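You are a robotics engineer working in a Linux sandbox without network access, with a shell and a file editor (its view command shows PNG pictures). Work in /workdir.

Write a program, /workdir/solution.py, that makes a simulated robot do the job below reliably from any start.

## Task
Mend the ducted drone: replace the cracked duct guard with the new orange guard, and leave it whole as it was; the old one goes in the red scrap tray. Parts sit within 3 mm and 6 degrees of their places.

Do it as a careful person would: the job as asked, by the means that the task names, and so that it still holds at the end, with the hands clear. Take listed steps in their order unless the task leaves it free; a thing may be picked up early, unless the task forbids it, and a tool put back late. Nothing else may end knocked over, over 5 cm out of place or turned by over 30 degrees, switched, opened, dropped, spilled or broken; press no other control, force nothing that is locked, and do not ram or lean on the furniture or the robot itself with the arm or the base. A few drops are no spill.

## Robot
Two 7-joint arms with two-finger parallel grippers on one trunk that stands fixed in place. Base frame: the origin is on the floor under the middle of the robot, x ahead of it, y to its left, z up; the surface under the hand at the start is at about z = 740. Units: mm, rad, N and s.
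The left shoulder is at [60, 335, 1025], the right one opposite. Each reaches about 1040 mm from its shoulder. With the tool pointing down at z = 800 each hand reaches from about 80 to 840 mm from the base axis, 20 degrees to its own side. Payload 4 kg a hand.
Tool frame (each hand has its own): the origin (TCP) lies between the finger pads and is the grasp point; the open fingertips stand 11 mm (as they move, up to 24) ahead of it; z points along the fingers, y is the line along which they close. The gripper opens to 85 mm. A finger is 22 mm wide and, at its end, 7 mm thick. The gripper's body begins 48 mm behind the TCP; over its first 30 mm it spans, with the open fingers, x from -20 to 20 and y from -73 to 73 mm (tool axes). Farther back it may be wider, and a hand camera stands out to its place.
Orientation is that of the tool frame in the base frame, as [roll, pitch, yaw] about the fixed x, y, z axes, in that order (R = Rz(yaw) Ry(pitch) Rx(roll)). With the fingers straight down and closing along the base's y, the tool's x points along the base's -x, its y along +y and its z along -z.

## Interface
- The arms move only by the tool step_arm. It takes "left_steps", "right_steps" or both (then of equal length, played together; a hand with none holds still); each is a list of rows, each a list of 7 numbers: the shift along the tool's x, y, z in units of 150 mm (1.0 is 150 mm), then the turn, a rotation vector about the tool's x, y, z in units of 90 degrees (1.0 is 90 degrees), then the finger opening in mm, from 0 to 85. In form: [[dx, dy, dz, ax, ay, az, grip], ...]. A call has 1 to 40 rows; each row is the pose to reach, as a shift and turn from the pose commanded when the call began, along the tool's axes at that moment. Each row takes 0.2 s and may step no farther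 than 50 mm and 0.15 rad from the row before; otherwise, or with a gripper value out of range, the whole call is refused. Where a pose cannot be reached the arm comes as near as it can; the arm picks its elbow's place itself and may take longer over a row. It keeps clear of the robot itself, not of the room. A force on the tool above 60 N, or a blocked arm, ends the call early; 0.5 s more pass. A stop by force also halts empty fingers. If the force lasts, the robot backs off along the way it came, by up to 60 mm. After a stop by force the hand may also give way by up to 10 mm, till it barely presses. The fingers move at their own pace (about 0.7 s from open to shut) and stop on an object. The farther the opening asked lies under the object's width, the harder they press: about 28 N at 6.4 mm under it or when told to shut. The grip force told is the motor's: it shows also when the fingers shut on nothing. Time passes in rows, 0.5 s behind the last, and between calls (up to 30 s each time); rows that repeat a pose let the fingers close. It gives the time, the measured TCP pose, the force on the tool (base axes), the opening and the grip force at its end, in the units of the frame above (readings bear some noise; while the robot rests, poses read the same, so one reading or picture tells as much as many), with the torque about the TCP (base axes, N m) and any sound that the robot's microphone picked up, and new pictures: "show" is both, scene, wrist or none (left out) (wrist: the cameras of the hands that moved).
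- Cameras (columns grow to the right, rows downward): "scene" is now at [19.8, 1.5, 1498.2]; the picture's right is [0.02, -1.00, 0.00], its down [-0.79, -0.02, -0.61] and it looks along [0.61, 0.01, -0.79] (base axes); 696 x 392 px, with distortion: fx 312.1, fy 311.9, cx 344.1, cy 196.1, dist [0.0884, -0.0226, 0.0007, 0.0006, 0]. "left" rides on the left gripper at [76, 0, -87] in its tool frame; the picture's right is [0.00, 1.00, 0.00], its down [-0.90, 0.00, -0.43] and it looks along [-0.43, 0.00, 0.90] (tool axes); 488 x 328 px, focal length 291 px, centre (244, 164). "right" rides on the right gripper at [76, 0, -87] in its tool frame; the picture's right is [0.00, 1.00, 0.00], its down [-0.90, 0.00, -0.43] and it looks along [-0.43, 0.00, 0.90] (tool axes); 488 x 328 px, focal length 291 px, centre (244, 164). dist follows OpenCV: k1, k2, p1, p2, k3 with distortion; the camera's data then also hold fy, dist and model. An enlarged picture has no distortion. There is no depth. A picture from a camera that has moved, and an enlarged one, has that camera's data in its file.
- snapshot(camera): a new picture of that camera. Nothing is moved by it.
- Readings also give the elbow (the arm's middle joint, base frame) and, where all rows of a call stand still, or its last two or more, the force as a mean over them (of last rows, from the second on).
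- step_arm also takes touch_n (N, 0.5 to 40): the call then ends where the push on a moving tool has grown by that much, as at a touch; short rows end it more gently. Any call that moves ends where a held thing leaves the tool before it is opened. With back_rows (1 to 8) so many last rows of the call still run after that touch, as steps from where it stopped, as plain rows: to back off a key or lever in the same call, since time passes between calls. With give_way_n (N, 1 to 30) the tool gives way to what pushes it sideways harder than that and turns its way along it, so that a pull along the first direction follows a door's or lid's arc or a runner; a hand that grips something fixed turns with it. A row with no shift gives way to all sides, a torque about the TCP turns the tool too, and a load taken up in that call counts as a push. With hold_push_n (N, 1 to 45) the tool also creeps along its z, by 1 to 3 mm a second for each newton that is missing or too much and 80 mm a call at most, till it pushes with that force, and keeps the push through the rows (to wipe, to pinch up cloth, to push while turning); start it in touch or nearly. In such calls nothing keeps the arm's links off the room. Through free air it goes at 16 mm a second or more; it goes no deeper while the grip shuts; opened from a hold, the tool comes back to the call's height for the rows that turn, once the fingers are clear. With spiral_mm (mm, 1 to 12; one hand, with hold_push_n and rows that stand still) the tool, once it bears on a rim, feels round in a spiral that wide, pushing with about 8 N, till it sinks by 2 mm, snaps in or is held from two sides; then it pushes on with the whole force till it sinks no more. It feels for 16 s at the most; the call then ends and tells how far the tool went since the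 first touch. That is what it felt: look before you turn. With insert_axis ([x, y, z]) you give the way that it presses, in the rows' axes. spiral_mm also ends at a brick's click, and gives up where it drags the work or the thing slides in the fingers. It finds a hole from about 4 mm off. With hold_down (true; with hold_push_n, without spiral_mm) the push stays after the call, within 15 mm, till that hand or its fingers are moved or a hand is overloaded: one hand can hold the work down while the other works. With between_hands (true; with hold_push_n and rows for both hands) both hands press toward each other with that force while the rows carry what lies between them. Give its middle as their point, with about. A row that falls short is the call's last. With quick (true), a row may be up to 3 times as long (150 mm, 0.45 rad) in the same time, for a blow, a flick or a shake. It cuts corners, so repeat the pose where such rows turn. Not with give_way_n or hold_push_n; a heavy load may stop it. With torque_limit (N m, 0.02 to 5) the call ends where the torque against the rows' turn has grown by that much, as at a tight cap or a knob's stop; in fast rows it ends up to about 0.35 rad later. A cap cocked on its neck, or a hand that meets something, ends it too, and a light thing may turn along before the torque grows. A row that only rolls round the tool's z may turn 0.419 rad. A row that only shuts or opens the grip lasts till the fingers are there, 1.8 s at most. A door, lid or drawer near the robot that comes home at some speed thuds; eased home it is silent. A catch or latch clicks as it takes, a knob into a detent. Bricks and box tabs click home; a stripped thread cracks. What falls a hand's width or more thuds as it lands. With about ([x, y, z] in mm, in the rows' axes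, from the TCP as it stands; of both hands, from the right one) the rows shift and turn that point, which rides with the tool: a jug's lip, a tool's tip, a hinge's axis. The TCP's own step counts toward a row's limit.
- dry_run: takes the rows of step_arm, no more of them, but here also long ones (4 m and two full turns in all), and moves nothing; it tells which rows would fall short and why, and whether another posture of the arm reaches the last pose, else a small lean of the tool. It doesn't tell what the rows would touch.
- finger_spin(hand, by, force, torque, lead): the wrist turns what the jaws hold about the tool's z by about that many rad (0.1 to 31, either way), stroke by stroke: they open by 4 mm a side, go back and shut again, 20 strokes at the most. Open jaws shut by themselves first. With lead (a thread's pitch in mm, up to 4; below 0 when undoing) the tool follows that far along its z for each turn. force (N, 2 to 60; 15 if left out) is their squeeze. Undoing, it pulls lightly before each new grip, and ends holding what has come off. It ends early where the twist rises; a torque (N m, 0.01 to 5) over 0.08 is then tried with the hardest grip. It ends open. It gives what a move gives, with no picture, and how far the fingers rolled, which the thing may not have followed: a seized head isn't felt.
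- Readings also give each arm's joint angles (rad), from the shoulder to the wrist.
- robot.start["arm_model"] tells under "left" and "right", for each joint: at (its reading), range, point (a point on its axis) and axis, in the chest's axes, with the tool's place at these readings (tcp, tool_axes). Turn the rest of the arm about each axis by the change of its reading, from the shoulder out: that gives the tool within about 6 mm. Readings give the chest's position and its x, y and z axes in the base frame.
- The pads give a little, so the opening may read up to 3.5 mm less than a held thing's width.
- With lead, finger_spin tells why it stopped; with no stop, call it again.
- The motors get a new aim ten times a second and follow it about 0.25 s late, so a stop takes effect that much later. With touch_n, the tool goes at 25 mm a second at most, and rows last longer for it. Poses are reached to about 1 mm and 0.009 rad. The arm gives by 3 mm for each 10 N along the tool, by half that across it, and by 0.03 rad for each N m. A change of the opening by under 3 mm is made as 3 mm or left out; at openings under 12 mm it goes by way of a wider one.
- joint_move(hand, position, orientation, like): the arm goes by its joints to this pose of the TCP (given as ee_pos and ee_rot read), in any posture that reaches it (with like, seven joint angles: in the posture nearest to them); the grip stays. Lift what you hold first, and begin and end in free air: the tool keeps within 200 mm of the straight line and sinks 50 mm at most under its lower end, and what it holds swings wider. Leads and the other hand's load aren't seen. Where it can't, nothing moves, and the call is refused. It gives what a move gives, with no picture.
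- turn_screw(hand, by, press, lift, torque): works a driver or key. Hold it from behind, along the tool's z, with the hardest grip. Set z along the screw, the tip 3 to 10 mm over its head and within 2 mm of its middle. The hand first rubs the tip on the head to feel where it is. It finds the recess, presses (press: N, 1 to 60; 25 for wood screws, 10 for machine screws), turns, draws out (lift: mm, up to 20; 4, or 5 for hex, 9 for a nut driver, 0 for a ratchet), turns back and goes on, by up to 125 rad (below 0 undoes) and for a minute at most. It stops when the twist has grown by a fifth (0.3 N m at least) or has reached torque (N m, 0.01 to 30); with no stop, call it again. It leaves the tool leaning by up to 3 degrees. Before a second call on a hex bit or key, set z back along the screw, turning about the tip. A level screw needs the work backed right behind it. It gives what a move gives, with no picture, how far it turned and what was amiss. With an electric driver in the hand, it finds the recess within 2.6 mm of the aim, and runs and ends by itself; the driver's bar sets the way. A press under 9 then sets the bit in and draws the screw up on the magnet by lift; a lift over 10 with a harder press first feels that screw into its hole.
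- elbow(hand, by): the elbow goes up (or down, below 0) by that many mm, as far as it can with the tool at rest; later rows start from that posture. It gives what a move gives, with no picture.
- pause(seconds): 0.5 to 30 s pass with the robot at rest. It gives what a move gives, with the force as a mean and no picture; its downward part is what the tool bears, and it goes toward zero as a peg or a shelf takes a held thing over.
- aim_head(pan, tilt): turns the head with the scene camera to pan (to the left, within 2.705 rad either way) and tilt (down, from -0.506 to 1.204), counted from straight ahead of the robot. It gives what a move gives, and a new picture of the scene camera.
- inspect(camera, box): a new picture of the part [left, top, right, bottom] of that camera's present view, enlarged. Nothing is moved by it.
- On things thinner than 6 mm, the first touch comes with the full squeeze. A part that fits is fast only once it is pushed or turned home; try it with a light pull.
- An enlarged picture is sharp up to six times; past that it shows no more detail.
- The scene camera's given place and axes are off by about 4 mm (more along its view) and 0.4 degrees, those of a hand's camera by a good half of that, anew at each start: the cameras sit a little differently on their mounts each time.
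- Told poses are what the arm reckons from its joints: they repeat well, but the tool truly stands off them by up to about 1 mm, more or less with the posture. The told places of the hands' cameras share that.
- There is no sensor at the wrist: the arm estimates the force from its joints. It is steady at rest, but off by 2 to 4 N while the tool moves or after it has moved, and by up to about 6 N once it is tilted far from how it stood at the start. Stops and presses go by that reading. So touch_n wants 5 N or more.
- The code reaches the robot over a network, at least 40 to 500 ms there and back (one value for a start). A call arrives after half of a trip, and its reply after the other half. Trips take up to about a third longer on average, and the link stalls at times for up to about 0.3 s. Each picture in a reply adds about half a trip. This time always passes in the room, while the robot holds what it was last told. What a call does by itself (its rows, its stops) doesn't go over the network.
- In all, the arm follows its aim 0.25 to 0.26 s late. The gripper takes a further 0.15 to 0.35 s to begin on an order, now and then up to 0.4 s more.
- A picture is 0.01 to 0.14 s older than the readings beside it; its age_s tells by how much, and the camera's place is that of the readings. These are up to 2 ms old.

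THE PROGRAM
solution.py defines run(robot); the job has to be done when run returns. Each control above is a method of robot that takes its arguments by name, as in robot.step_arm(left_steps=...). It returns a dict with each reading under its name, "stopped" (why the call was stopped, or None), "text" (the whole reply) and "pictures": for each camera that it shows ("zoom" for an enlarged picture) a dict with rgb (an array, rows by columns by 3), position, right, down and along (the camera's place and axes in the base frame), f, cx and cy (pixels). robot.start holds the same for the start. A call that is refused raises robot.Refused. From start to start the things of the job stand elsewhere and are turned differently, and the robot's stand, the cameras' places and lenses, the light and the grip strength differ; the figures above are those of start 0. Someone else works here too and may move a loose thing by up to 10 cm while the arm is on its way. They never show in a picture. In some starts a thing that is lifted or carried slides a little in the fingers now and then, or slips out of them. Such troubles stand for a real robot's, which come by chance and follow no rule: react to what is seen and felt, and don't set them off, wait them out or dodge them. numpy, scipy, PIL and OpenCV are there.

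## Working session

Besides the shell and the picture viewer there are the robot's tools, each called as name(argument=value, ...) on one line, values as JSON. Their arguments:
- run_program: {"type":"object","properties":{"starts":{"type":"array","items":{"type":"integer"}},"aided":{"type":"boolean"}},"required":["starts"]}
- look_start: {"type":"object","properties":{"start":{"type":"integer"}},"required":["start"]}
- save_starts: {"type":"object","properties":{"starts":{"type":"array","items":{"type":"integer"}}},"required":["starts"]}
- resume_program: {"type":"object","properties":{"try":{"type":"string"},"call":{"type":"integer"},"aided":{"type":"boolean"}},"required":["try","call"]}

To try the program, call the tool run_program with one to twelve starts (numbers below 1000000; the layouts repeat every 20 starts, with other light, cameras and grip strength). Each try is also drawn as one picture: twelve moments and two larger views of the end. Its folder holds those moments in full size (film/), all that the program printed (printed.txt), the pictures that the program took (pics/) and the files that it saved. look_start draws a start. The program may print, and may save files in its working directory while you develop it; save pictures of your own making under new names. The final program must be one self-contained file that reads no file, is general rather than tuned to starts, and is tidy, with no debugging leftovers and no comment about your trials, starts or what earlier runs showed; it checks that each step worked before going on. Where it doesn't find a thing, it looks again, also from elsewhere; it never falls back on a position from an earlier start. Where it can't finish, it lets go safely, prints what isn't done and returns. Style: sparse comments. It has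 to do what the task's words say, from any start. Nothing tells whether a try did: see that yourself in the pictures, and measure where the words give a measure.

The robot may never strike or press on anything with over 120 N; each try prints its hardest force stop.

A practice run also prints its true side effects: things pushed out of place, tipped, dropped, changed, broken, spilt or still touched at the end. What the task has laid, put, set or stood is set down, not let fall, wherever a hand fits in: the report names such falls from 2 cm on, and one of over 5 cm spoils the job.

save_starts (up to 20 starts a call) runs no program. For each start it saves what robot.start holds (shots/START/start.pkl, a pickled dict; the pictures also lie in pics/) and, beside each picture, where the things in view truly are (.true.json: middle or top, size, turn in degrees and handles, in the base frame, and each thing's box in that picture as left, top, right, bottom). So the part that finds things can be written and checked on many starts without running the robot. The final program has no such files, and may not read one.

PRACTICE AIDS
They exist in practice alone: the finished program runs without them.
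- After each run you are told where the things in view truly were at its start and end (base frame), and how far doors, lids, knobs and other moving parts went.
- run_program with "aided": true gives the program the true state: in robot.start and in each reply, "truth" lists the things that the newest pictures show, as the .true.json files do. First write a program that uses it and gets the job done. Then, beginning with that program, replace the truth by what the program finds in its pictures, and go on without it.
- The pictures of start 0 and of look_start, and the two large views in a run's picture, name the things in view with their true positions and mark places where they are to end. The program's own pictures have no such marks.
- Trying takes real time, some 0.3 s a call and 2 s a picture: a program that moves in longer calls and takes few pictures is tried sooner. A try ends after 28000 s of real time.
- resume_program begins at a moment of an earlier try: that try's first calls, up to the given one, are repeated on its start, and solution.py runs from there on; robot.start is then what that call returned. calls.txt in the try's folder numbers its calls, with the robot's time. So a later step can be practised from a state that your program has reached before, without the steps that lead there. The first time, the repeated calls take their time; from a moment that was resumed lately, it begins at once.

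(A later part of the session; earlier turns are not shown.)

```bash
cd /workdir && cat dev/src/c_job.py
```

```text
# ---------------------------------------------------------------- the job

# A grip is on a point of the part, with the hand turned about the part's axis and leaning from it.
# Heights over the seat: at entry the part first meets the drone, at hover it is lined up.
# margin: the room it is carried with, in case it slides in the fingers.
Grip = namedtuple("Grip", "point width open turns leans depth", defaults=[range(-24, 25, 6), 0])
Kind = namedtuple("Kind", "main overturned top entry hover margin snaps")
Hold = namedtuple("Hold", "grip hand twist")
STEEP = range(72, 193, 6)
CANOPY = Kind(Grip((0, 0, 10), 30, 50, (0, 180)), Grip((0, 0, 19), 30, 60, range(0, 360, 90), STEEP, 8),
              top=28, entry=7, hover=20, margin=18, snaps=True)
PROPELLER = Kind(Grip((0, 0, 7.8), 12, 26, range(0, 360, 20)), Grip((-22, 0, 3), 0, 24, (60, 180, 300), STEEP, 21),
                 top=16, entry=7, hover=18, margin=14, snaps=True)
GUARD = Kind(Grip((-45, 0, 8), 25, 38, range(0, 360, 90)), None,
             top=24, entry=14, hover=30, margin=32, snaps=False)

AHEAD = (600, 0)
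STANDING = (99, 99, 1.5, 0.4, 0.4, 99)


class Part(Body):
    """A part and its seat, which is given in the axes of the drone's frame."""

    def __init__(self, name, shape, kind, seat, at):
        super().__init__(name, shape, at)
        self.kind, self.seat = kind, seat
        self.grip, self.depot, self.tried = kind.main, None, []

    def hand_on(self, grip, turn, lean):
        """The pose of a hand that holds it, in its own frame."""
        tip = pose(z=0.1 * abs(lean) * (grip is self.kind.main), pitch=-lean)
        return pose(yaw=turn) @ pose(*grip.point) @ tip @ DOWN @ pose(z=-fingertip(grip.width))

    def holds(self):
        """All ways to grip it as it lies, each with a cost for being less useful."""
        grip = self.kind.main
        for turn, lean in itertools.product(grip.turns, grip.leans):
            yield abs(lean), Hold(grip, self.hand_on(grip, turn, lean), np.eye(4))
        grip = self.kind.overturned
        for turn, lean in itertools.product(grip.turns, grip.leans) if grip else ():
            hand, pinched = self.hand_on(grip, turn, lean) @ pose(yaw=180), pose(yaw=turn) @ pose(*grip.point)
            room = apply(self.pose @ hand, hand_outline(grip.open))[:, 2].min() - self.heights[0] - 3
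            depth = np.clip(room, 0, grip.depth)
            twist = pinched @ pose(roll=self.shape.twist) @ inv(pinched)
            yield 0.5 * lean + 6 * max(8 - depth, 0), Hold(grip, hand @ pose(z=depth), twist)

    @property
    def middle(self):
        return apply(self.pose, (0, 0, self.kind.top / 2))

    @property
    def heights(self):
        """Its lowest and its highest point."""
        heights = apply(self.pose, np.vstack([self.shape.creases[:, :3], self.shape.skin]))[:, 2]
        return heights.min(), heights.max()


class Job:
    def __init__(self, robot):
        self.robot = robot
        self.arms = self.left, self.right = Arm(robot, "left"), Arm(robot, "right")
        self.head = None
        self.frame = Body("drone", frame_shape(), pose(*AHEAD, FRAME_Z))
        self.tray = Body("scrap tray", TrayShape(), pose(*AHEAD, BOARD_Z))
        self.old = Part("cracked guard", guard_shape("grey"), GUARD, pose(), self.frame.pose)
        self.new = Part("orange guard", guard_shape("orange"), GUARD, pose(), pose(*AHEAD, BOARD_Z))
        self.parts, self.seated, self.spots = [self.old, self.new], [self.old], []

    # ---- seeing

    def group(self, body):
        """The bodies that move with this one, put level unless it has fallen."""
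        if body is not self.frame and body not in self.seated:
            body.pose = body.pose if body.fallen else level(body.pose)
            return [body]
        self.frame.pose = level(self.frame.pose)
        for part in self.seated:
            part.pose = self.frame.pose @ part.seat
        return [self.frame] + self.seated

    def others(self, body=None):
        return [other for other in [self.frame, self.tray, self.left.fingers, self.right.fingers] + self.parts
                if other is not body]

    def match(self, views, bodies, pivot=None):
        if bodies[0] is self.tray:
            views = [view.reds() for view in views]
        return Match(views, bodies, self.others(), level(bodies[0].pose) if pivot is None else pivot)

    def follow(self, views, body):
        """Finds a body close to where it is thought to be."""
        group = self.group(body)
        if body.fallen:
            match = FreeMatch(views, group, self.others(), body.pose)
            return match.search((8, 8, 8, 12, 12, 12), (4, 4, 4, 8, 8, 20), guesses=3).accept()
        turn = min(np.degrees(10 / group[0].shape.radius), 30)
        if not self.match(views, group).search((16, 16, 0, 0, 0, turn), STANDING).accept():
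            return False
        if body in self.seated:
            match = self.match(views, [body]).search((1, 1, 0, 0, 0, 0), (1, 1, 1, 0.3, 0.3, 2))
            if not match.accept() and match.quality < 0.25 and body.kind.snaps:
                self.seated.remove(body)
                raise Trouble(f"the {body.name} has left its seat")
        return True

    def scan(self, camera, body, middle, reach):
        """Looks for a body, turned any way, within reach of a place."""
        lead = self.group(body)[0]
        known = lead.pose
        lead.pose = pose(*middle, known[2, 3], yaw=yaw_of(known))
        view = camera.view(lead.pose, reach + lead.shape.radius)
        match = self.match([view], self.group(body))
        match.search((reach, reach, 0, 0, 0, lead.shape.period / 2), (99, 99, 3, 0.6, 0.6, 99), guesses=8)
        found = match.accept()
        ray = lead.pose[:3, 3] - view.eye
        place = view.eye + ray * (known[2, 3] - view.eye[2]) / ray[2]
        lead.pose = pose(*place, yaw=yaw_of(lead.pose)) if found else known
        lead.turn_near(yaw_of(known))
        self.group(body)
        return found

    def peer(self, body, place):
        """Looks for a body with a free hand from above; a loose part may lie at any slant."""
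        arm = min(self.arms, key=lambda arm: (arm.load is not None, -arm.side * place[1]))
        self.clear_view(arm)

        def view(place, height, aside, radius):
            arm.travel(self.lookout(arm, place + (0, aside), height), 880, grip=85)
            return arm.camera.view(pose(*place, FRAME_Z - 10), radius + body.shape.radius)

        if body not in self.parts or body in self.seated:
            view(place, 210, 0, 0)
            return self.scan(arm.camera, body, place, 90)
        far = view(place, 210, 0, 90)
        match = any_pose([far], body, self.others(body), (*place, FRAME_Z), (100, 100, 42), guesses=16)
        if match.quality < 0.3:
            return False
        ray = apply(match.found, (0, 0, body.kind.top / 2)) - far.eye
        middle = far.eye + ray * (FRAME_Z - far.eye[2]) / ray[2]
        near = [view(middle[:2], 100 + body.shape.radius, aside, 25) for aside in (-40, 40)]
        match = any_pose(near, body, self.others(body), middle, (22, 22, 45), guesses=8, hint=match.found)
        if not match.accept():
            return False
        body.pose, body.fallen = match.bodies[0].pose, True
        return True

    def search(self, body):
        """Looks round the place where a body was last, and all over the table."""
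        if body.fallen:
            body.pose = pose(*body.middle[:2], (TABLE_Z + BOARD_Z) / 2, yaw=yaw_of(body.pose))
        last = self.group(body)[0].pose[:2, 3]
        tiles = sorted(itertools.product((330, 600), (-400, -130, 130, 400)), key=lambda tile: norm(tile - last))
        if body.fallen:
            places = [last] + [hand[:2, 3] for hand in body.tried[-1:]] + [last - (40, 0)]
            if any(self.peer(body, place) for place in places):
                return
        self.clear_view()
        for tile in [last] + tiles:
            if self.scan(self.head, body, tile, 140) and (not body.fallen or self.peer(body, body.pose[:2, 3])):
                return
        if not any(self.peer(body, last + way) for way in ((20, 0), (0, 100), (0, -100), (-120, 0))):
            raise Trouble(f"the {body.name} is not to be seen")

    def clear_view(self, spared=None):
        """Takes the arms out of the way, all but the spared one."""
        for arm in self.arms:
            if arm is not spared and arm.load:
                x, y, z = (380, 380 * arm.side, FRAME_Z + 30) - arm.load.pose[:3, 3]
                arm.travel(pose(x, y, z) @ arm.aim, self.floor(arm))
            elif arm is not spared and gap(arm.hand, arm.home) > 10:
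                arm.rest()

    def lookout(self, arm, place, height):
        """The hand's pose for looking at a place from above."""
        above = pose(x=45 - 0.35 * height, z=height)
        hands = (pose(*place, BOARD_Z + 30, pitch=-lean) @ above @ DOWN for lean in range(0, 61, 3))
        return min(hands, key=lambda hand: max(arm.stretch(hand), WRIST_REACH))

    def approach(self, arm, body, hover, focus, grip=None):
        """Brings the hand to hover() and finds the body from there; follows it if it has been moved."""
        for _ in range(6):
            self.clear_view(arm)
            arm.travel(hover(), self.floor(arm), grip)
            views = [arm.camera.view(at, radius) for at, radius in focus()]
            if arm.load:
                self.check_hold(arm, views[-1])
            if not self.follow(views, body):
                self.search(body)
                if body.fallen:
                    raise Trouble(f"the {body.name} does not stand where it stood")
            elif gap(hover(), arm.hand) < 12 and angle(hover(), arm.hand) < 8:
                return views
        raise Trouble(f"the {body.name} cannot be made out from close by")

    def check_hold(self, arm, view):
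        """Measures how the load sits in the fingers."""
        part, pivot = arm.load, arm.hand @ pose(z=fingertip(arm.opening) - 4)
        match, sigma = self.match([view], [part], pivot), (5, 0.6, 5, 1.5, 15, 30)
        match.search((2, 0, 2, 0, 3, 0), sigma)
        for span in [(12, 0, 12, 0, 30, 0)] + [(6, 0, 6, 0, 0, 60), (10, 0, 10, 0, 30, 60)] * (part.kind is PROPELLER):
            if match.quality < 0.65:
                match.search(span, sigma, guesses=4)
        if match.quality < 0.5:
            free = FreeMatch([view], [part], self.others(), pivot)
            match = max(match, free.search((8, 4, 8, 30, 30, 30), (6, 2, 6, 30, 30, 30), guesses=6), key=quality_of)
        if abs(arm.opening - part.grip.width) > 4 or not match.accept():
            raise Trouble(f"the {part.name} is no longer well held")
        arm.hold = inv(arm.hand) @ part.pose

    def view_from_above(self, arm, body, height):
        return self.approach(arm, body, lambda: self.lookout(arm, body.pose[:2, 3], height),
                             lambda: [(body.pose, 0.7 * height)], grip=85)[0]

    def views_of_drone(self):
        """Pictures of the whole drone from several heights, each taken only when asked for."""
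        return (self.view_from_above(self.nearer_arm(), self.frame, height) for height in (128, 150, 110))

    def survey(self):
        for arm in self.arms:
            arm.rest()
            arm.calibrate()
        self.head = Camera(self.robot, "scene", self.robot.aim_head(pan=0.0, tilt=0.95)["pictures"]["scene"])
        for body in (self.frame, self.tray, self.new):
            self.search(body)
        self.spots, from_afar = self.free_spots(), self.frame.pose
        propellers = [("green propeller", propeller_shape("green"), PROPELLER),
                      ("white propeller", propeller_shape("white"), PROPELLER)]
        seats = [(pose(z=20.1), [("canopy", canopy_shape(), CANOPY)])] + [(pose(*duct, 14), propellers) for duct in DUCTS]
        for view in self.views_of_drone():
            seats = [(seat, options) for seat, options in seats if not self.note_part(view, seat, options)]
            if not seats:
                if gap(self.frame.pose, from_afar) < 18:
                    self.head.shift((self.frame.pose - from_afar)[:3, 3])
                return
        raise Trouble("the drone's canopy and propellers are not all to be seen")

    def note_part(self, view, seat, options):
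        """Notes which of these parts is on a seat, and how it is turned."""
        parts = [Part(name, shape, kind, seat, self.frame.pose @ seat) for name, shape, kind in options]
        span = (1, 1, 0, 0, 0, parts[0].shape.period / 2)
        best = max((self.match([view], [part]).search(span, (1, 1, 1, 0.3, 0.3, 99), guesses=4) for part in parts),
                   key=quality_of)
        if not best.accept():
            return False
        part = best.bodies[0]
        part.seat = seat @ pose(yaw=yaw_of(inv(self.frame.pose) @ part.pose))
        self.parts.append(part)
        self.seated.append(part)
        return True

    def sits(self, view, part):
        """Whether the picture shows a part within 2.5 mm and 5 degrees of its seat."""
        match = self.match([view], [part]).search((2, 2, 0, 0, 0, 4), (2, 2, 1, 0.5, 0.5, 5))
        return match.accept() and gap(part.pose, self.seat_of(part)) < 2.5 and angle(part.pose, self.seat_of(part)) < 5

    def unseated(self, parts):
        """Those of the parts that no picture of the drone shows on their seats."""
        for view in self.views_of_drone():
            self.match([view], [self.frame]).search((1, 1, 0, 0, 0, 0), (1, 1, 1, 0.3, 0.3, 1)).accept()
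            parts = [part for part in parts if not self.sits(view, part)]
            if not parts:
                break
        return parts

    def scrapped(self):
        """Whether the cracked guard is seen lying within the tray's walls."""
        view = self.view_from_above(self.right, self.old, 190)
        if not self.follow([view], self.tray):
            self.search(self.tray)
        ducts = apply(inv(self.tray.pose) @ self.old.pose, [(*duct, 0) for duct in DUCTS])
        return np.abs(ducts).max() < 70

    def free_spots(self):
        """Bare places on the table between the robot and the drone, the handiest first."""
        x, y = self.frame.pose[:2, 3]
        view = self.head.view(pose(x - 230, y, TABLE_Z), 260)
        busy = norm(view.directions, axis=2)
        disc = np.array([(u, v, 0) for u in range(-50, 51, 3) for v in range(-50, 51, 3) if np.hypot(u, v) < 50])
        spots = [np.array([u, v, TABLE_Z]) for u in x - np.arange(175, 300, 10) for v in y + np.arange(-240, 241, 10)]
        side = self.nearer_arm().side
        return sorted(spots, key=lambda spot: norm(spot[:2] - (x, y + 30 * side))
                      + 3000 * np.mean(lookup(busy, view.project(spot + disc)[None]) > 0.6))

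    # ---- handling

    def nearer_arm(self):
        return self.left if self.frame.pose[1, 3] > 0 else self.right

    def floor(self, arm):
        """The height at which the hand and its load pass over everything."""
        top = max([FRAME_Z + 27] + [part.heights[1] for part in self.parts if part is not arm.load])
        if arm.load:
            return top + arm.load.kind.margin + arm.hand[2, 3] - arm.load.heights[0]
        return top + 40

    def seat_of(self, part):
        return level(self.frame.pose @ part.seat)

    def usual_grasp(self, arm, part):
        """The hand's pose for gripping a standing part, leaning just enough to reach both it and its seat."""
        turn = yaw_of(part.seat)
        if part not in self.seated:
            part.turn_near(turn + arm.handy_yaw)
        for lean in range(0, 21, 2):
            hand = part.hand_on(part.kind.main, wrap(turn, 180) - turn if part.kind is CANOPY else -turn, lean)
            if max(arm.stretch(raised(at @ hand, 30)) for at in (self.seat_of(part), part.pose)) < WRIST_REACH:
                break
        return level(part.pose) @ hand

    def blocked(self, part, hold):
        """How many points of the open hand would meet something on their way in."""
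        hand = part.pose @ hold.hand
        points = apply(hand, hand_outline(hold.grip.open))
        met = points[:, 2] < np.clip(part.heights[0], TABLE_Z, BOARD_Z)
        for body in self.parts + [self.frame, self.tray]:
            if body is not part and gap(body.pose, part.pose) < body.shape.radius + 110:
                back = inv(body.pose)
                met |= body.shape.hides(apply(back, points), apply(back @ hand, (0, 0, -500)), slack=-1)
        return met.sum()

    def choose_hold(self, arm, part):
        """Of all holds on a fallen part, the one that keeps the hand most upright and clear of other things."""
        best, least = None, 240
        for cost, hold in part.holds():
            hand = part.pose @ hold.hand
            tilt = tilt_of(hand @ DOWN)
            cost += 0.3 * tilt + 3 * max(tilt - 24, 0) + 0.15 * angle(hand, arm.home)
            cost += 25 * sum(angle(hand, tried) < 20 and gap(hand, tried) < 15 for tried in part.tried)
            if cost < least:
                cost += max(arm.strain(hand), arm.strain(raised(hand, 80))) + 20 * np.sqrt(self.blocked(part, hold))
                best, least = (hold, cost) if cost < least else (best, least)
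        if not best:
            raise Trouble(f"the {part.name} lies where no hand gets at it")
        part.tried.append(part.pose @ best.hand)
        return best

    def close_on(self, arm, part, grip, grasp, short):
        """Goes from the pose short to the grasp and shuts the fingers."""
        arm.settle(short, 0.9)
        if arm.go(grasp, pace=4, touch_n=8):
            arm.settle(grasp, 0.6)
        elif grip is not part.kind.main and gap(arm.hand, grasp) < 4:
            arm.go(arm.aim @ pose(z=-2), contact=True)
        else:
            raise Trouble(f"the fingers met something on their way to the {part.name}")
        arm.go(grip=max(grip.width - 15, 0), wait=5, contact=True)
        if grip is part.kind.main and abs(arm.opening - grip.width) > 3.5:
            raise Trouble(f"the fingers did not shut on the {part.name}")
        arm.load, arm.hold, part.grip = part, inv(arm.hand) @ part.pose, grip

    def pick(self, arm, part):
        grip = part.kind.main
        clear = part.kind.top - grip.point[2] + 3
        self.approach(arm, part, lambda: raised(self.usual_grasp(arm, part), clear + 15),
                      lambda: [(part.pose, part.shape.radius + 22)], grip=grip.open)
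        grasp = self.usual_grasp(arm, part)
        self.close_on(arm, part, grip, grasp, raised(grasp, clear))
        if part not in self.seated:
            part.depot = level(part.pose)
            return
        self.seated.remove(part)
        if not arm.lift():
            self.seated.append(part)
            raise Trouble(f"the {part.name} does not come off")

    def pick_fallen(self, arm, part):
        hold = self.choose_hold(arm, part)
        self.clear_view(arm)
        arm.travel(part.pose @ hold.hand @ pose(z=-50), self.floor(arm) + 15, hold.grip.open, gently=True)
        if not self.follow([arm.camera.view(part.pose, part.shape.radius + 15)], part):
            raise Trouble(f"the {part.name} does not lie as it seemed to")
        self.close_on(arm, part, hold.grip, part.pose @ hold.hand, part.pose @ hold.hand @ pose(z=-40))
        if not arm.lift():
            self.let_go(arm)
            raise Trouble(f"the {part.name} is caught")
        if arm.opening < 5:
            # A pinched blade twists till it lies flat between the pads.
            arm.hold = arm.hold @ hold.twist
        if hold.grip is part.kind.main:
            self.check_hold(arm, arm.camera.view(part.pose, part.shape.radius + 10))
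        part.fallen = False

    def turn_up(self, arm, part):
        """Lays an overturned part down as nearly upright as the hand allows, so that it settles on its foot."""
        spot, options = self.parking_place(arm, part)[:3, 3], []
        for tilt, roll in itertools.product(range(0, 79, 3), range(0, 360, 15)):
            hand = pose(yaw=75 * arm.side, pitch=tilt) @ DOWN @ pose(yaw=roll)
            at = hand @ arm.hold
            foot = (*at[:2, 3], apply(at, part.shape.creases[:, :3])[:, 2].min())
            hand = pose(*(spot - foot)) @ hand
            fall = max(TABLE_Z + 5 - apply(hand, hand_outline(part.grip.open))[:, 2].min(), 2)
            options.append((max(tilt_of(at), 15) + 0.2 * tilt + fall + arm.strain(hand), raised(hand, fall)))
        hand = min(options, key=lambda option: option[0])[1]
        arm.travel(raised(hand, 20), 880)
        arm.go(hand, pace=2, touch_n=6, contact=True)
        arm.load = None
        arm.go(grip=part.grip.open, wait=5, contact=True)
        arm.go(raised(arm.aim @ pose(z=-60), 5), pace=6, contact=True)
        arm.rest()

    def let_go(self, arm):
        part, arm.load = arm.load, None
        arm.go(grip=part.grip.open, wait=4, contact=True)
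        arm.go(raised(arm.aim, part.kind.top - part.grip.point[2] + 18), pace=12, contact=True)

    def set_down(self, arm, target):
        part = arm.load
        arm.settle(arm.carrying(raised(target, 4)), 1.5)
        arm.go(arm.carrying(raised(target, -0.8)), pace=1.2, touch_n=7, contact=True)
        self.let_go(arm)
        if not self.follow([arm.camera.view(part.pose, part.shape.radius + 15)], part):
            raise Trouble(f"the {part.name} does not stand where it was set down")

    def parking_place(self, arm, part):
        others = [body for body in self.parts + [self.frame, self.tray] if body is not part]
        for spot in self.spots:
            if (all(norm(spot[:2] - body.pose[:2, 3]) > 1.15 * body.shape.radius + 42 for body in others)
                    and arm.stretch(pose(*spot) @ pose(z=90) @ DOWN) < WRIST_REACH):
                return pose(*spot, yaw=yaw_of(part.seat))
        raise Trouble(f"there is no room for the {part.name}")

    def park(self, arm, part):
        target = self.parking_place(arm, part)
        arm.prefer(target)
        arm.travel(arm.carrying(raised(target, 25)), self.floor(arm))
        self.check_hold(arm, arm.camera.view(part.pose, 40))
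        self.set_down(arm, target)

    def scrap(self, arm, part):
        arm.prefer(self.tray.pose)
        self.approach(arm, self.tray, lambda: arm.carrying(raised(level(self.tray.pose), 50)),
                      lambda: [(self.tray.pose, 150)])
        self.set_down(arm, raised(level(self.tray.pose), TRAY_FLOOR))

    def engaged(self, arm, part):
        self.check_hold(arm, arm.camera.view(part.pose, part.shape.radius + 5))
        return gap(part.pose, self.seat_of(part)) < 4.3 and angle(part.pose, self.seat_of(part)) < 3

    def push_home(self, arm, part):
        """Lowers the load onto its seat, feels for the hole if it lands on the rim, and presses it in."""
        kind, seat, arm.heard = part.kind, self.seat_of(part), ""
        arm.settle(arm.carrying(raised(seat, kind.entry + 1.5)), 0.45)
        arm.go(arm.carrying(raised(seat, 2.5)), pace=1, touch_n=7, contact=True)
        if not self.engaged(arm, part):
            if not kind.snaps or angle(part.pose, seat) > 3:
                return False
            arm.press(9, spiral_mm=3)
            if "snap" not in arm.heard and not self.engaged(arm, part):
                return False
        for force in (21, 26, 31) if kind.snaps else (5,):
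            if "snap" not in arm.heard:
                arm.press(force)
        return "snap" in arm.heard or not kind.snaps

    def fit(self, arm, part):
        kind = part.kind

        def focus():
            return [(self.frame.pose, 90)] + [(raised(self.seat_of(part), 8), 36)] * kind.snaps

        for _ in range(4):
            arm.prefer(self.seat_of(part))
            self.approach(arm, self.frame, lambda: arm.carrying(raised(self.seat_of(part), kind.hover)), focus)
            if self.push_home(arm, part) or not arm.lift():
                self.seated.append(part)
                return self.let_go(arm)
        raise Trouble(f"the {part.name} does not go onto its seat")

    def fit_guard(self, arm, part):
        """Fits the guard and notes how it sits, within its play round the motors."""
        self.fit(arm, part)
        if self.unseated([part]):
            raise Trouble(f"the {part.name} does not sit right")
        seat = inv(self.frame.pose) @ part.pose
        part.seat = pose(*np.clip(seat[:2, 3], -0.6, 0.6), yaw=np.clip(yaw_of(seat), -0.5, 0.5))

    def put_aside(self, arm, part):
        """Lowers a load that is badly held till it touches down."""
        if part is self.old:
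            target = raised(level(self.tray.pose), TRAY_FLOOR)
        else:
            target = part.depot if part is self.new else self.parking_place(arm, part)
        arm.prefer(target)
        hand = arm.carrying(target)
        if tilt_of(hand @ DOWN) > 30:
            hand = raised(pose(*target[:3, 3]) @ DOWN, 45)
        arm.travel(raised(hand, 30), self.floor(arm) + 10)
        arm.go(raised(hand, -8 if part.grip is part.kind.main else -20), pace=2, touch_n=6, contact=True)

    def free_hand(self, arm):
        part = arm.load
        if not part:
            if gap(arm.hand, arm.home) > 10:
                arm.go(grip=min(max(arm.grip, arm.opening + 12), 85), wait=4, contact=True)
                arm.go(arm.aim @ pose(z=-50), pace=8, contact=True)
            return
        if arm.opening > part.grip.width - 4 and part not in self.seated:
            if arm.lift():
                self.clear_view(arm)
                self.put_aside(arm, part)
            elif gap(part.pose, self.seat_of(part)) < 8:
                self.seated.append(part)
        self.let_go(arm)

    def free_hands(self):
        for arm in sorted(self.arms, key=lambda arm: arm.load is not None):
            self.free_hand(arm)

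    def recover(self, part):
        """Frees the hands and finds the part anew."""
        self.free_hands()
        part.fallen = part not in self.seated
        self.search(part)

    def move(self, arm, part, deliver):
        """Picks a part up and delivers it; after a mishap it starts anew from where the part is then."""
        for attempt in range(9):
            try:
                if attempt:
                    self.recover(part)
                if part in self.seated and deliver == self.fit:
                    return
                (self.pick_fallen if part.fallen else self.pick)(arm, part)
                if part.grip is part.kind.main:
                    return deliver(arm, part)
                self.turn_up(arm, part)
            except Trouble as trouble:
                print("Once more, as", trouble)
        raise Trouble(f"the {part.name} could not be brought to its place")

    def mend(self):
        self.survey()
        small = [part for part in self.parts if part.kind.snaps]
        for part in small:
            self.move(self.nearer_arm(), part, self.park)
        self.move(self.right, self.old, self.scrap)
        self.move(self.left, self.new, self.fit_guard)
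        for part in small[::-1]:
            self.move(self.nearer_arm(), part, self.fit)
        if not self.scrapped():
            self.move(self.right, self.old, self.scrap)
        return self.unseated(self.seated)

    def to_do(self):
        steps = [f"put the {part.name} on" for part in self.parts if part is not self.old and part not in self.seated]
        in_tray = self.old not in self.seated and gap(self.old.pose, self.tray.pose) < 35
        return ["put the cracked guard in the scrap tray"] * (not in_tray) + steps


def run(robot):
    job = Job(robot)
    try:
        for part in job.mend():
            print(f"Not sure: the {part.name} is not seen squarely on its seat.")
    except (Trouble, robot.Refused) as trouble:
        print(f"Not done, as {trouble}. Still to do: {'; '.join(job.to_do()) or 'the last check'}.")
    for arm in job.arms:
        try:
            if arm.load:
                job.free_hand(arm)
            arm.rest()
        except (Trouble, robot.Refused) as trouble:
            print(f"The {arm.name} hand is not clear, as {trouble}.")
```

```bash
cd /workdir && cat dev/src/b_arm.py; cat dev/x_flip.py; cat dev/src/z_debug.py
```

```text
class Camera:
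    def __init__(self, robot, name, picture):
        self.robot, self.name, self.lens = robot, name, picture
        self.pose, self.mount = camera_of(picture), np.eye(4)

    def picture(self, at, radius):
        """A new picture, enlarged to a level square round a place."""
        corners = at[:3, 3] + [(x, y, z) for x in (radius, -radius) for y in (radius, -radius) for z in (0, 20)]
        local = apply(inv(self.pose), corners)
        uv = local[:, :2] / np.maximum(local[:, 2:], 20) * self.lens["f"] + (self.lens["cx"], self.lens["cy"])
        size = np.array(self.lens["rgb"].shape[1::-1])
        low, high = np.clip([uv.min(0), uv.max(0)], 0, size)
        half = size * np.clip(((high - low) / size).max(), 1 / 5, 1) / 2
        middle = np.clip((low + high) / 2, half, size - half)
        box = [int(round(v)) for v in (*(middle - half), *(middle + half))]
        return self.robot.inspect(camera=self.name, box=box)["pictures"]["zoom"]

    def shift(self, by):
        self.mount = inv(self.pose) @ pose(*by) @ self.pose @ self.mount

    def view(self, at, radius):
        return View(self.picture(at, radius), self.mount)


# ---------------------------------------------------------------- arms

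DOWN = pose(roll=180, yaw=180)
WRIST = (0, 0, -310)
UPPER_ARM, FOREARM, WRIST_REACH = 421, 314, 700


class Trouble(Exception):
    """A step did not work."""


class OutOfReach(Trouble):
    pass


class Arm:
    def __init__(self, robot, name):
        self.robot, self.name = robot, name
        self.side = 1 if name == "left" else -1
        self.shoulder = np.array([60, 335 * self.side, 1025])
        self.handy_yaw = 30 * self.side
        self.home = pose(400, 380 * self.side, 1000, yaw=self.handy_yaw) @ DOWN
        self.camera = Camera(robot, name, robot.start["pictures"][name])
        self.camera_seat = inv(self.told_pose(robot.start)) @ self.camera.pose
        self.dither = np.random.default_rng(0)
        self.load, self.hold, self.heard = None, None, ""
        self.read(robot.start)
        self.aim, self.landings, self.grip = self.hand, 1, min(self.opening, 85.0)

    def told_pose(self, reply):
        return pose(*reply[self.name + "_ee_pos"], *np.degrees(reply[self.name + "_ee_rot"]))

    def read(self, reply):
        self.hand = self.told_pose(reply)
        self.camera.pose = self.hand @ self.camera_seat
        self.opening = reply[self.name + "_opening"]
        self.force = np.array(reply[self.name + "_wrist_force"])
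        self.elbow = np.array(reply[self.name + "_elbow"])
        self.heard += "".join(line for line in reply["text"].splitlines() if line.startswith("heard"))
        if self.load:
            self.load.pose = self.hand @ self.hold

    @property
    def fingers(self):
        return Body("fingers", gripper_shape(self.opening), self.hand)

    def stretch(self, hand):
        return norm(apply(hand, WRIST) - self.shoulder)

    def posture(self, hand):
        """The joint angles, in rad, that reach a pose with the elbow at its highest."""
        mirror = np.diag([1, self.side, 1])
        x, y, z = mirror @ (apply(hand, WRIST) - self.shoulder)
        bend = np.arccos(np.clip((x * x + y * y + z * z - UPPER_ARM ** 2 - FOREARM ** 2) / (2 * UPPER_ARM * FOREARM), -1, 1))
        slant = np.arctan2(np.hypot(x, y), z) - np.arctan2(FOREARM * np.sin(bend), UPPER_ARM + FOREARM * np.cos(bend))
        forearm = Rotation.from_euler("ZY", (np.arctan2(y, x), slant + bend))
        wrist = (forearm.inv() * Rotation.from_matrix(mirror @ hand[:3, :3] @ mirror)).as_euler("ZYZ")
        return np.clip([-np.arctan2(y, x), slant, 0, bend, *wrist[:2], wrap(wrist[2] + 3, 2 * np.pi) + np.pi - 3], -3, 3)

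    def strain(self, hand):
        """How far a pose is from those that the arm reaches at ease, roughly in mm."""
        joints = self.posture(hand)
        return max(self.stretch(hand) - WRIST_REACH, 0) + 300 * (max(joints[3] - 2.35, 0) + max(joints[5] - 1.85, 0))

    def carrying(self, at):
        """The hand's pose that brings its load to a pose."""
        return at @ inv(self.hold)

    def prefer(self, at):
        """Of the load's poses that look alike, counts the one as its own that is handiest to bring there."""
        holds = [self.hold @ pose(yaw=turn) for turn in range(0, 360, self.load.shape.period)]
        self.hold = min(holds, key=lambda hold: angle(at @ inv(hold), self.home))
        self.load.pose = self.hand @ self.hold

    def go(self, *goals, grip=None, pace=40.0, wait=0, contact=False, **options):
        """Moves straight through the goals, pace mm a row. False if a touch stopped it."""
        self.grip = self.grip if grip is None else grip
        track = [self.aim]
        for goal in goals or [self.aim]:
            start = track[-1]
            drop = start[2, 3] - goal[2, 3]
            count = int(max(gap(start, goal) / pace, drop / 15, angle(start, goal) / 7)) + 1
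            track += [between(start, goal, (k + 1) / count) for k in range(count)] + [goal]
        track = track[1:-1] + track[-1:] * wait
        for first in range(0, len(track), 40):
            chunk = track[first:first + 40]
            rows = [[*(inv(self.aim) @ at)[:3, 3] / 150, *twist(self.aim, at) / (np.pi / 2), self.grip] for at in chunk]
            reply = self.robot.step_arm(**{self.name + "_steps": np.array(rows).tolist()}, **options)
            self.read(reply)
            self.aim = chunk[-1]
            if reply["stopped"]:
                self.aim, self.landings = self.hand, 1
                if "as was asked" in reply["stopped"] or "spiral_mm" in options:
                    return False
                if self.load and "left the tool" in reply["stopped"]:
                    lost, self.load = self.load, None
                    raise Trouble(f"the {lost.name} slipped out of the fingers")
                raise Trouble(f"the {self.name} arm was stopped: {reply['stopped']}")
        if not contact:
            if norm(self.force) > 14:
                self.aim = self.hand
                raise Trouble(f"the {self.name} hand has met something")
            if gap(self.aim, self.hand) > 12 or angle(self.aim, self.hand) > 8:
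                self.aim = self.hand
                raise OutOfReach(f"the {self.name} arm does not reach far enough")
            # Rows count from the commanded pose, round which the hand lands with some scatter.
            self.landings = 1 if gap(self.aim, self.hand) > 2 else min(self.landings + 1, 6)
            self.aim = between(self.aim, self.hand, 1 / self.landings)
        return True

    def settle(self, goal, within):
        """Goes to the goal, and again with a slight lean till the fingertips land that near to their place."""
        tip = pose(z=fingertip(self.opening) + 5)
        self.go(goal, pace=15)
        for _ in range(6):
            error = (self.hand @ tip - goal @ tip)[:3, 3]
            if norm(error[:2]) < within and abs(error[2]) < 1.5 * within:
                return
            self.go(goal @ tip @ pose(0, 0, 0, *self.dither.uniform(-0.15, 0.15, 2)) @ inv(tip))
        if gap(self.hand, goal) > 2.5:
            raise Trouble(f"the {self.name} hand does not reach its place")

    def press(self, force, **options):
        """Pushes straight down with a steady force, then eases off."""
        self.go(wait=6, contact=True, hold_push_n=force, insert_axis=(-self.aim[2, :3]).tolist(), **options)
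        for _ in range(3):
            if self.force[2] > 4.5:
                self.go(raised(self.aim, 0.55 * (self.force[2] - 2)), pace=4, contact=True)
        self.aim, self.landings = self.hand, 1

    def lift(self):
        """Lifts the load a little, slowly. If something heavy comes along, it is lowered again."""
        start = self.aim
        self.go(raised(start, 8), pace=0.7, contact=True)
        if self.force[2] < -8:
            self.go(start, pace=0.7, contact=True)
            return False
        self.go(raised(start, 22), pace=4, contact=True)
        return True

    def travel(self, goal, floor, grip=None, gently=False):
        """Rises to the height floor, crosses over and comes down; if gently, it stops there at a touch."""
        above = raised(goal, max(floor - goal[2, 3], 0))
        stops = [] if gently else [goal]
        if norm((goal - self.aim)[:2, 3]) > 20 or angle(self.aim, goal) > 8 or gently:
            stops = ([raised(self.aim, floor - self.aim[2, 3])] * int(self.aim[2, 3] < floor)
                     + [above] * int(gently or goal[2, 3] < floor) + stops)
        try:
            self.check_turn(goal)
            self.go(*stops, grip=grip, pace=25 if self.load else 40)
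        except OutOfReach:
            self.swing(raised(above, 60), floor + 60)
            self.go(stops[-1], grip=grip, pace=25)
        if gently and not self.go(goal, pace=5, touch_n=8):
            raise Trouble(f"the {self.name} hand has met something")
        self.tuck()

    def check_turn(self, goal):
        if self.aim[:3, 2] @ goal[:3, 2] < 0.85 or angle(self.aim, goal) > 100:
            raise OutOfReach("so wide a turn would swing the elbow out")

    def tuck(self):
        """Keeps the elbow over the table, away from what stands beside it."""
        if self.side * self.elbow[1] > 450:
            self.read(self.robot.elbow(hand=self.name, by=150))

    def swing(self, goal, floor):
        """Rises to the height floor and goes on by the joints, to a posture with the elbow up."""
        if self.hand[2, 3] < floor:
            self.go(raised(self.aim, floor - self.aim[2, 3]), contact=True)
        euler = Rotation.from_matrix(goal[:3, :3]).as_euler("xyz")
        try:
            self.read(self.robot.joint_move(hand=self.name, position=goal[:3, 3].tolist(),
                                            orientation=euler.tolist(), like=self.posture(goal).tolist()))
            self.aim, self.landings = self.hand, 1
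        except self.robot.Refused:
            if angle(self.aim, goal) < 20:
                self.go(goal)
                return self.tuck()
            self.swing(between(self.aim, goal, 0.5), 0)
            self.swing(goal, 0)

    def rest(self):
        self.swing(self.home, 930)

    def calibrate(self):
        """Corrects the camera's place by where it sees the finger pads."""
        for opening in (50, 26, 70):
            self.go(grip=opening, wait=4)
            picture = self.camera.picture(self.hand @ pose(z=15), opening / 2 + 20)
            match = Match([View(picture)], [self.fingers], [], self.hand)
            if match.search((7, 7, 7, 0, 0, 0), (4, 4, 4, 0.01, 0.01, 0.01), guesses=3).quality > 0.6:
                camera = camera_of(picture)
                self.camera.mount = inv(camera) @ inv(match.moves(match.step)[0]) @ camera
                return
        raise Trouble(f"the {self.name} camera does not show its fingers")

# ---- experiment: overturn small parts in a clear place and right them again
def _tumble(s, arm, part, rng):
    x, y = s.frame.pose[:2, 3]
    tilt = rng.uniform(84, 92) if part.kind is PROPELLER else rng.uniform(65, 85)
    hand = pose(x - 200, y - 10 * arm.side, 0, yaw=75 * arm.side) @ pose(pitch=tilt) @ DOWN @ pose(yaw=rng.choice([0, 30, -30, 60, -60]))
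    hand = raised(hand, 795 + 5.5 * max(tilt - 80, 0))
    arm.swing(raised(hand, 960 - hand[2, 3]), 930); arm.go(hand, contact=True)
    arm.load = None; arm.go(grip=75, wait=3, contact=True); arm.go(raised(arm.aim, 60), contact=True); arm.rest()
    part.pose = pose(x - 200, y, 745); print('DROP', part.name, tilt)
def _mend(s):
    s.survey(); arm = s.nearer_arm(); rng = np.random.default_rng(int(s.robot.start['pictures']['scene']['f'] * 1000))
    part = [p for p in s.parts if p.kind is PROPELLER][rng.integers(4)] if rng.random() < PCAN else s.parts[2]
    t0 = _time.time(); rec = s.recover
    def recover(part):
        if _time.time() - t0 > LIMIT: raise s.robot.Refused('time is up')
        rec(part)
    s.recover = recover
    def deliver(arm, part):
        _tumble(s, arm, part, rng); raise Trouble('drop')
    while True:
        try: s.move(arm, part, deliver)
        except Trouble as e: print('Not done', e); s.recover(part)
Job.mend = _mend


# ======== DEV ONLY ========
import time as _time, pickle as _pickle
_N = [0]
_print = print
_LOG = []
def print(*a):
    if not _LOG: _LOG.append(open('log.txt', 'w'))
    _print(*a, file=_LOG[0], flush=True)
    if str(a[0]).startswith(('Not ', 'The ')): _print(str(a[0])[:90])
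_TRUTH = {}
def _r(a, n=1): return np.round(np.asarray(a, float), n).tolist()
def _p(T): return _r(T[:3, 3], 2) + _r([yaw_of(T), tilt_of(T)], 2)
class _Spy:
    def __init__(s, r): s.r = r; s.start = r.start; s.Refused = r.Refused; s.n = 0
    def __getattr__(s, k):
        f = getattr(s.r, k)
        def g(**kw):
            try: o = f(**kw)
            except s.Refused as e:
                print('REFUSED', k, {a: _r(b, 2) if a != 'hand' else b for a, b in kw.items() if 'steps' not in a}, str(e)[:300]); raise
            s.n += 1
            extra = [l for l in o['text'].split('\n') if l.startswith('heard') or 'reach' in l or 'short' in l or 'spiral' in l or 'felt' in l]
            if k in ('step_arm', 'elbow', 'joint_move', 'pause'):
                for n in ('left', 'right'):
                    if n + '_steps' in kw or kw.get('hand') == n:
                        print(f"#{s.n} t={o['time']} {k[:5]} {n[0]} rows={len(kw.get(n + '_steps', []))} p={o[n + '_ee_pos']} F={o[n + '_wrist_force']} op={o[n + '_opening']} gf={o[n + '_gripper_force']} el={_r(o[n + '_elbow'], 0)} j7={o[n + '_joint angles'][6]}", (o['stopped'] or '')[:130], *[e[:160] for e in extra])
            elif extra: print(f'#{s.n}', k, extra)
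            if 'spiral_mm' in kw: print('SPIRAL', [l for l in o['text'].split('\n') if ':' not in l[:22] or 'touch' in l])
            if k == 'inspect':
                _TRUTH['now'] = o.get('truth') or []
                _TRUTH['call'] = s.n
            return o
        return g
_REC = []
_vinit = View.__init__
def _dbg_vinit(s, picture, mount=np.eye(4), *a, **k):
    _vinit(s, picture, mount, *a, **k); s.rec = ({k: v for k, v in picture.items() if k != 'rgb'}, mount)
View.__init__ = _dbg_vinit
_minit = Match.__init__
def _dbg_minit(s, views, bodies, others, pivot):
    _minit(s, views, bodies, others, pivot)
    s.rec = [(b.name, b.pose.copy(), 2 * (b.shape.boxes[0][1][1] - .1) if b.name == 'fingers' else 0) for b in others if b not in bodies]
Match.__init__ = _dbg_minit
_search = Match.search
def _dbg_search(s, span, sigma, guesses=1):
    _REC.append(dict(n=_N[0] + 1, views=[v.rec for v in s.views], free=isinstance(s, FreeMatch), bodies=[(b.name, b.pose.copy()) for b in s.bodies], others=s.rec, pivot=s.pivot, span=span, sigma=sigma, guesses=guesses, truth=_TRUTH.get('now', [])))
    t = _time.time(); _search(s, span, sigma, guesses); _N[0] += 1
    _REC[-1].update(q=s.quality, step=s.step)
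    placed = s.placed(s.step); b = s.bodies[0]; tr = ''
    c = placed[0][1][:3, 3]
    near = [x for x in _TRUTH.get('now', []) if 'centre' in x and b.name.split()[-1] in x['name'] and b.name.split()[0] in x['name']]
    if near:
        x = min(near, key=lambda x: norm(np.array(x['centre'][:2]) - c[:2])); tr = f"TRUE {x['centre'][:2]} z={x['foot_top_z'][0]} yaw={x['yaw']} tilt={x['tilt']}"
    print(f"   m{_N[0]} @{_TRUTH.get('call')} {b.name}+{len(s.bodies) - 1} q={s.quality:.2f} {_p(placed[0][1])} step={_r(s.step, 2)} {tr} ({_time.time() - t:.1f}s)")
    ims = []
    for v in s.views:
        im = np.clip(v.rgb, 0, 255).astype(np.uint8).copy()
        P, D = v.outline(placed, s.others, 500)
        for u in v.project(P): cv2.circle(im, tuple(int(round(a * 16)) for a in u), 10, (255, 0, 255), -1, cv2.LINE_AA, 4)
        cv2.putText(im, f'm{_N[0]} {b.name} {s.quality:.2f}', (4, 16), 0, .55, (255, 255, 0), 1); ims.append(im)
    cv2.imwrite(f'm{_N[0]:03d}.jpg', np.hstack(ims)[:, :, ::-1], [cv2.IMWRITE_JPEG_QUALITY, 85])
    return s
Match.search = _dbg_search
def _trace(cls, name):
    f = getattr(cls, name)
    def g(s, *a, **k):
        print('==', name, *[getattr(x, 'name', '') for x in a])
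        try: return f(s, *a, **k)
        except Trouble as e:
            print('!! Trouble in', name, ':', e); raise
    setattr(cls, name, g)
for _n in _TRACED if '_TRACED' in globals() else ('pick', 'park', 'scrap', 'fit', 'search', 'peer', 'pick_fallen', 'turn_up', 'set_down', 'put_aside', 'view_from_above', 'unseated', 'scrapped'):
    if hasattr(Job, _n): _trace(Job, _n)
_choose = Job.choose_hold
def _dbg_choose(s, arm, part):
    t = _time.time(); h = _choose(s, arm, part); at = part.pose @ h.hand
    print('   grip', 'main' if h.grip is part.kind.main else 'over', _p(at @ DOWN), 'part', _p(part.pose), 'blocked', s.blocked(part, h), '%.1fs' % (_time.time() - t)); return h
Job.choose_hold = _dbg_choose
_recover = Job.recover
def _dbg_recover(s, part):
    arm = s.nearer_arm()
    o = s.robot.snapshot(camera='scene'); o = dict(truth=(o.get('truth') or []) + (s.robot.snapshot(camera=arm.name).get('truth') or []))
    print('== recover', part.name, [(x['centre'], x['foot_top_z'], x['yaw'], x['tilt']) for x in o.get('truth') or [] if 'centre' in x and part.name.split()[-1] in x['name'] and part.name.split()[0] in x['name']])
    return _recover(s, part)
Job.recover = _dbg_recover
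_run = run
def run(robot):
    try: _run(_Spy(robot))
    finally: _pickle.dump(_REC, open('rec.pkl', 'wb'))
```

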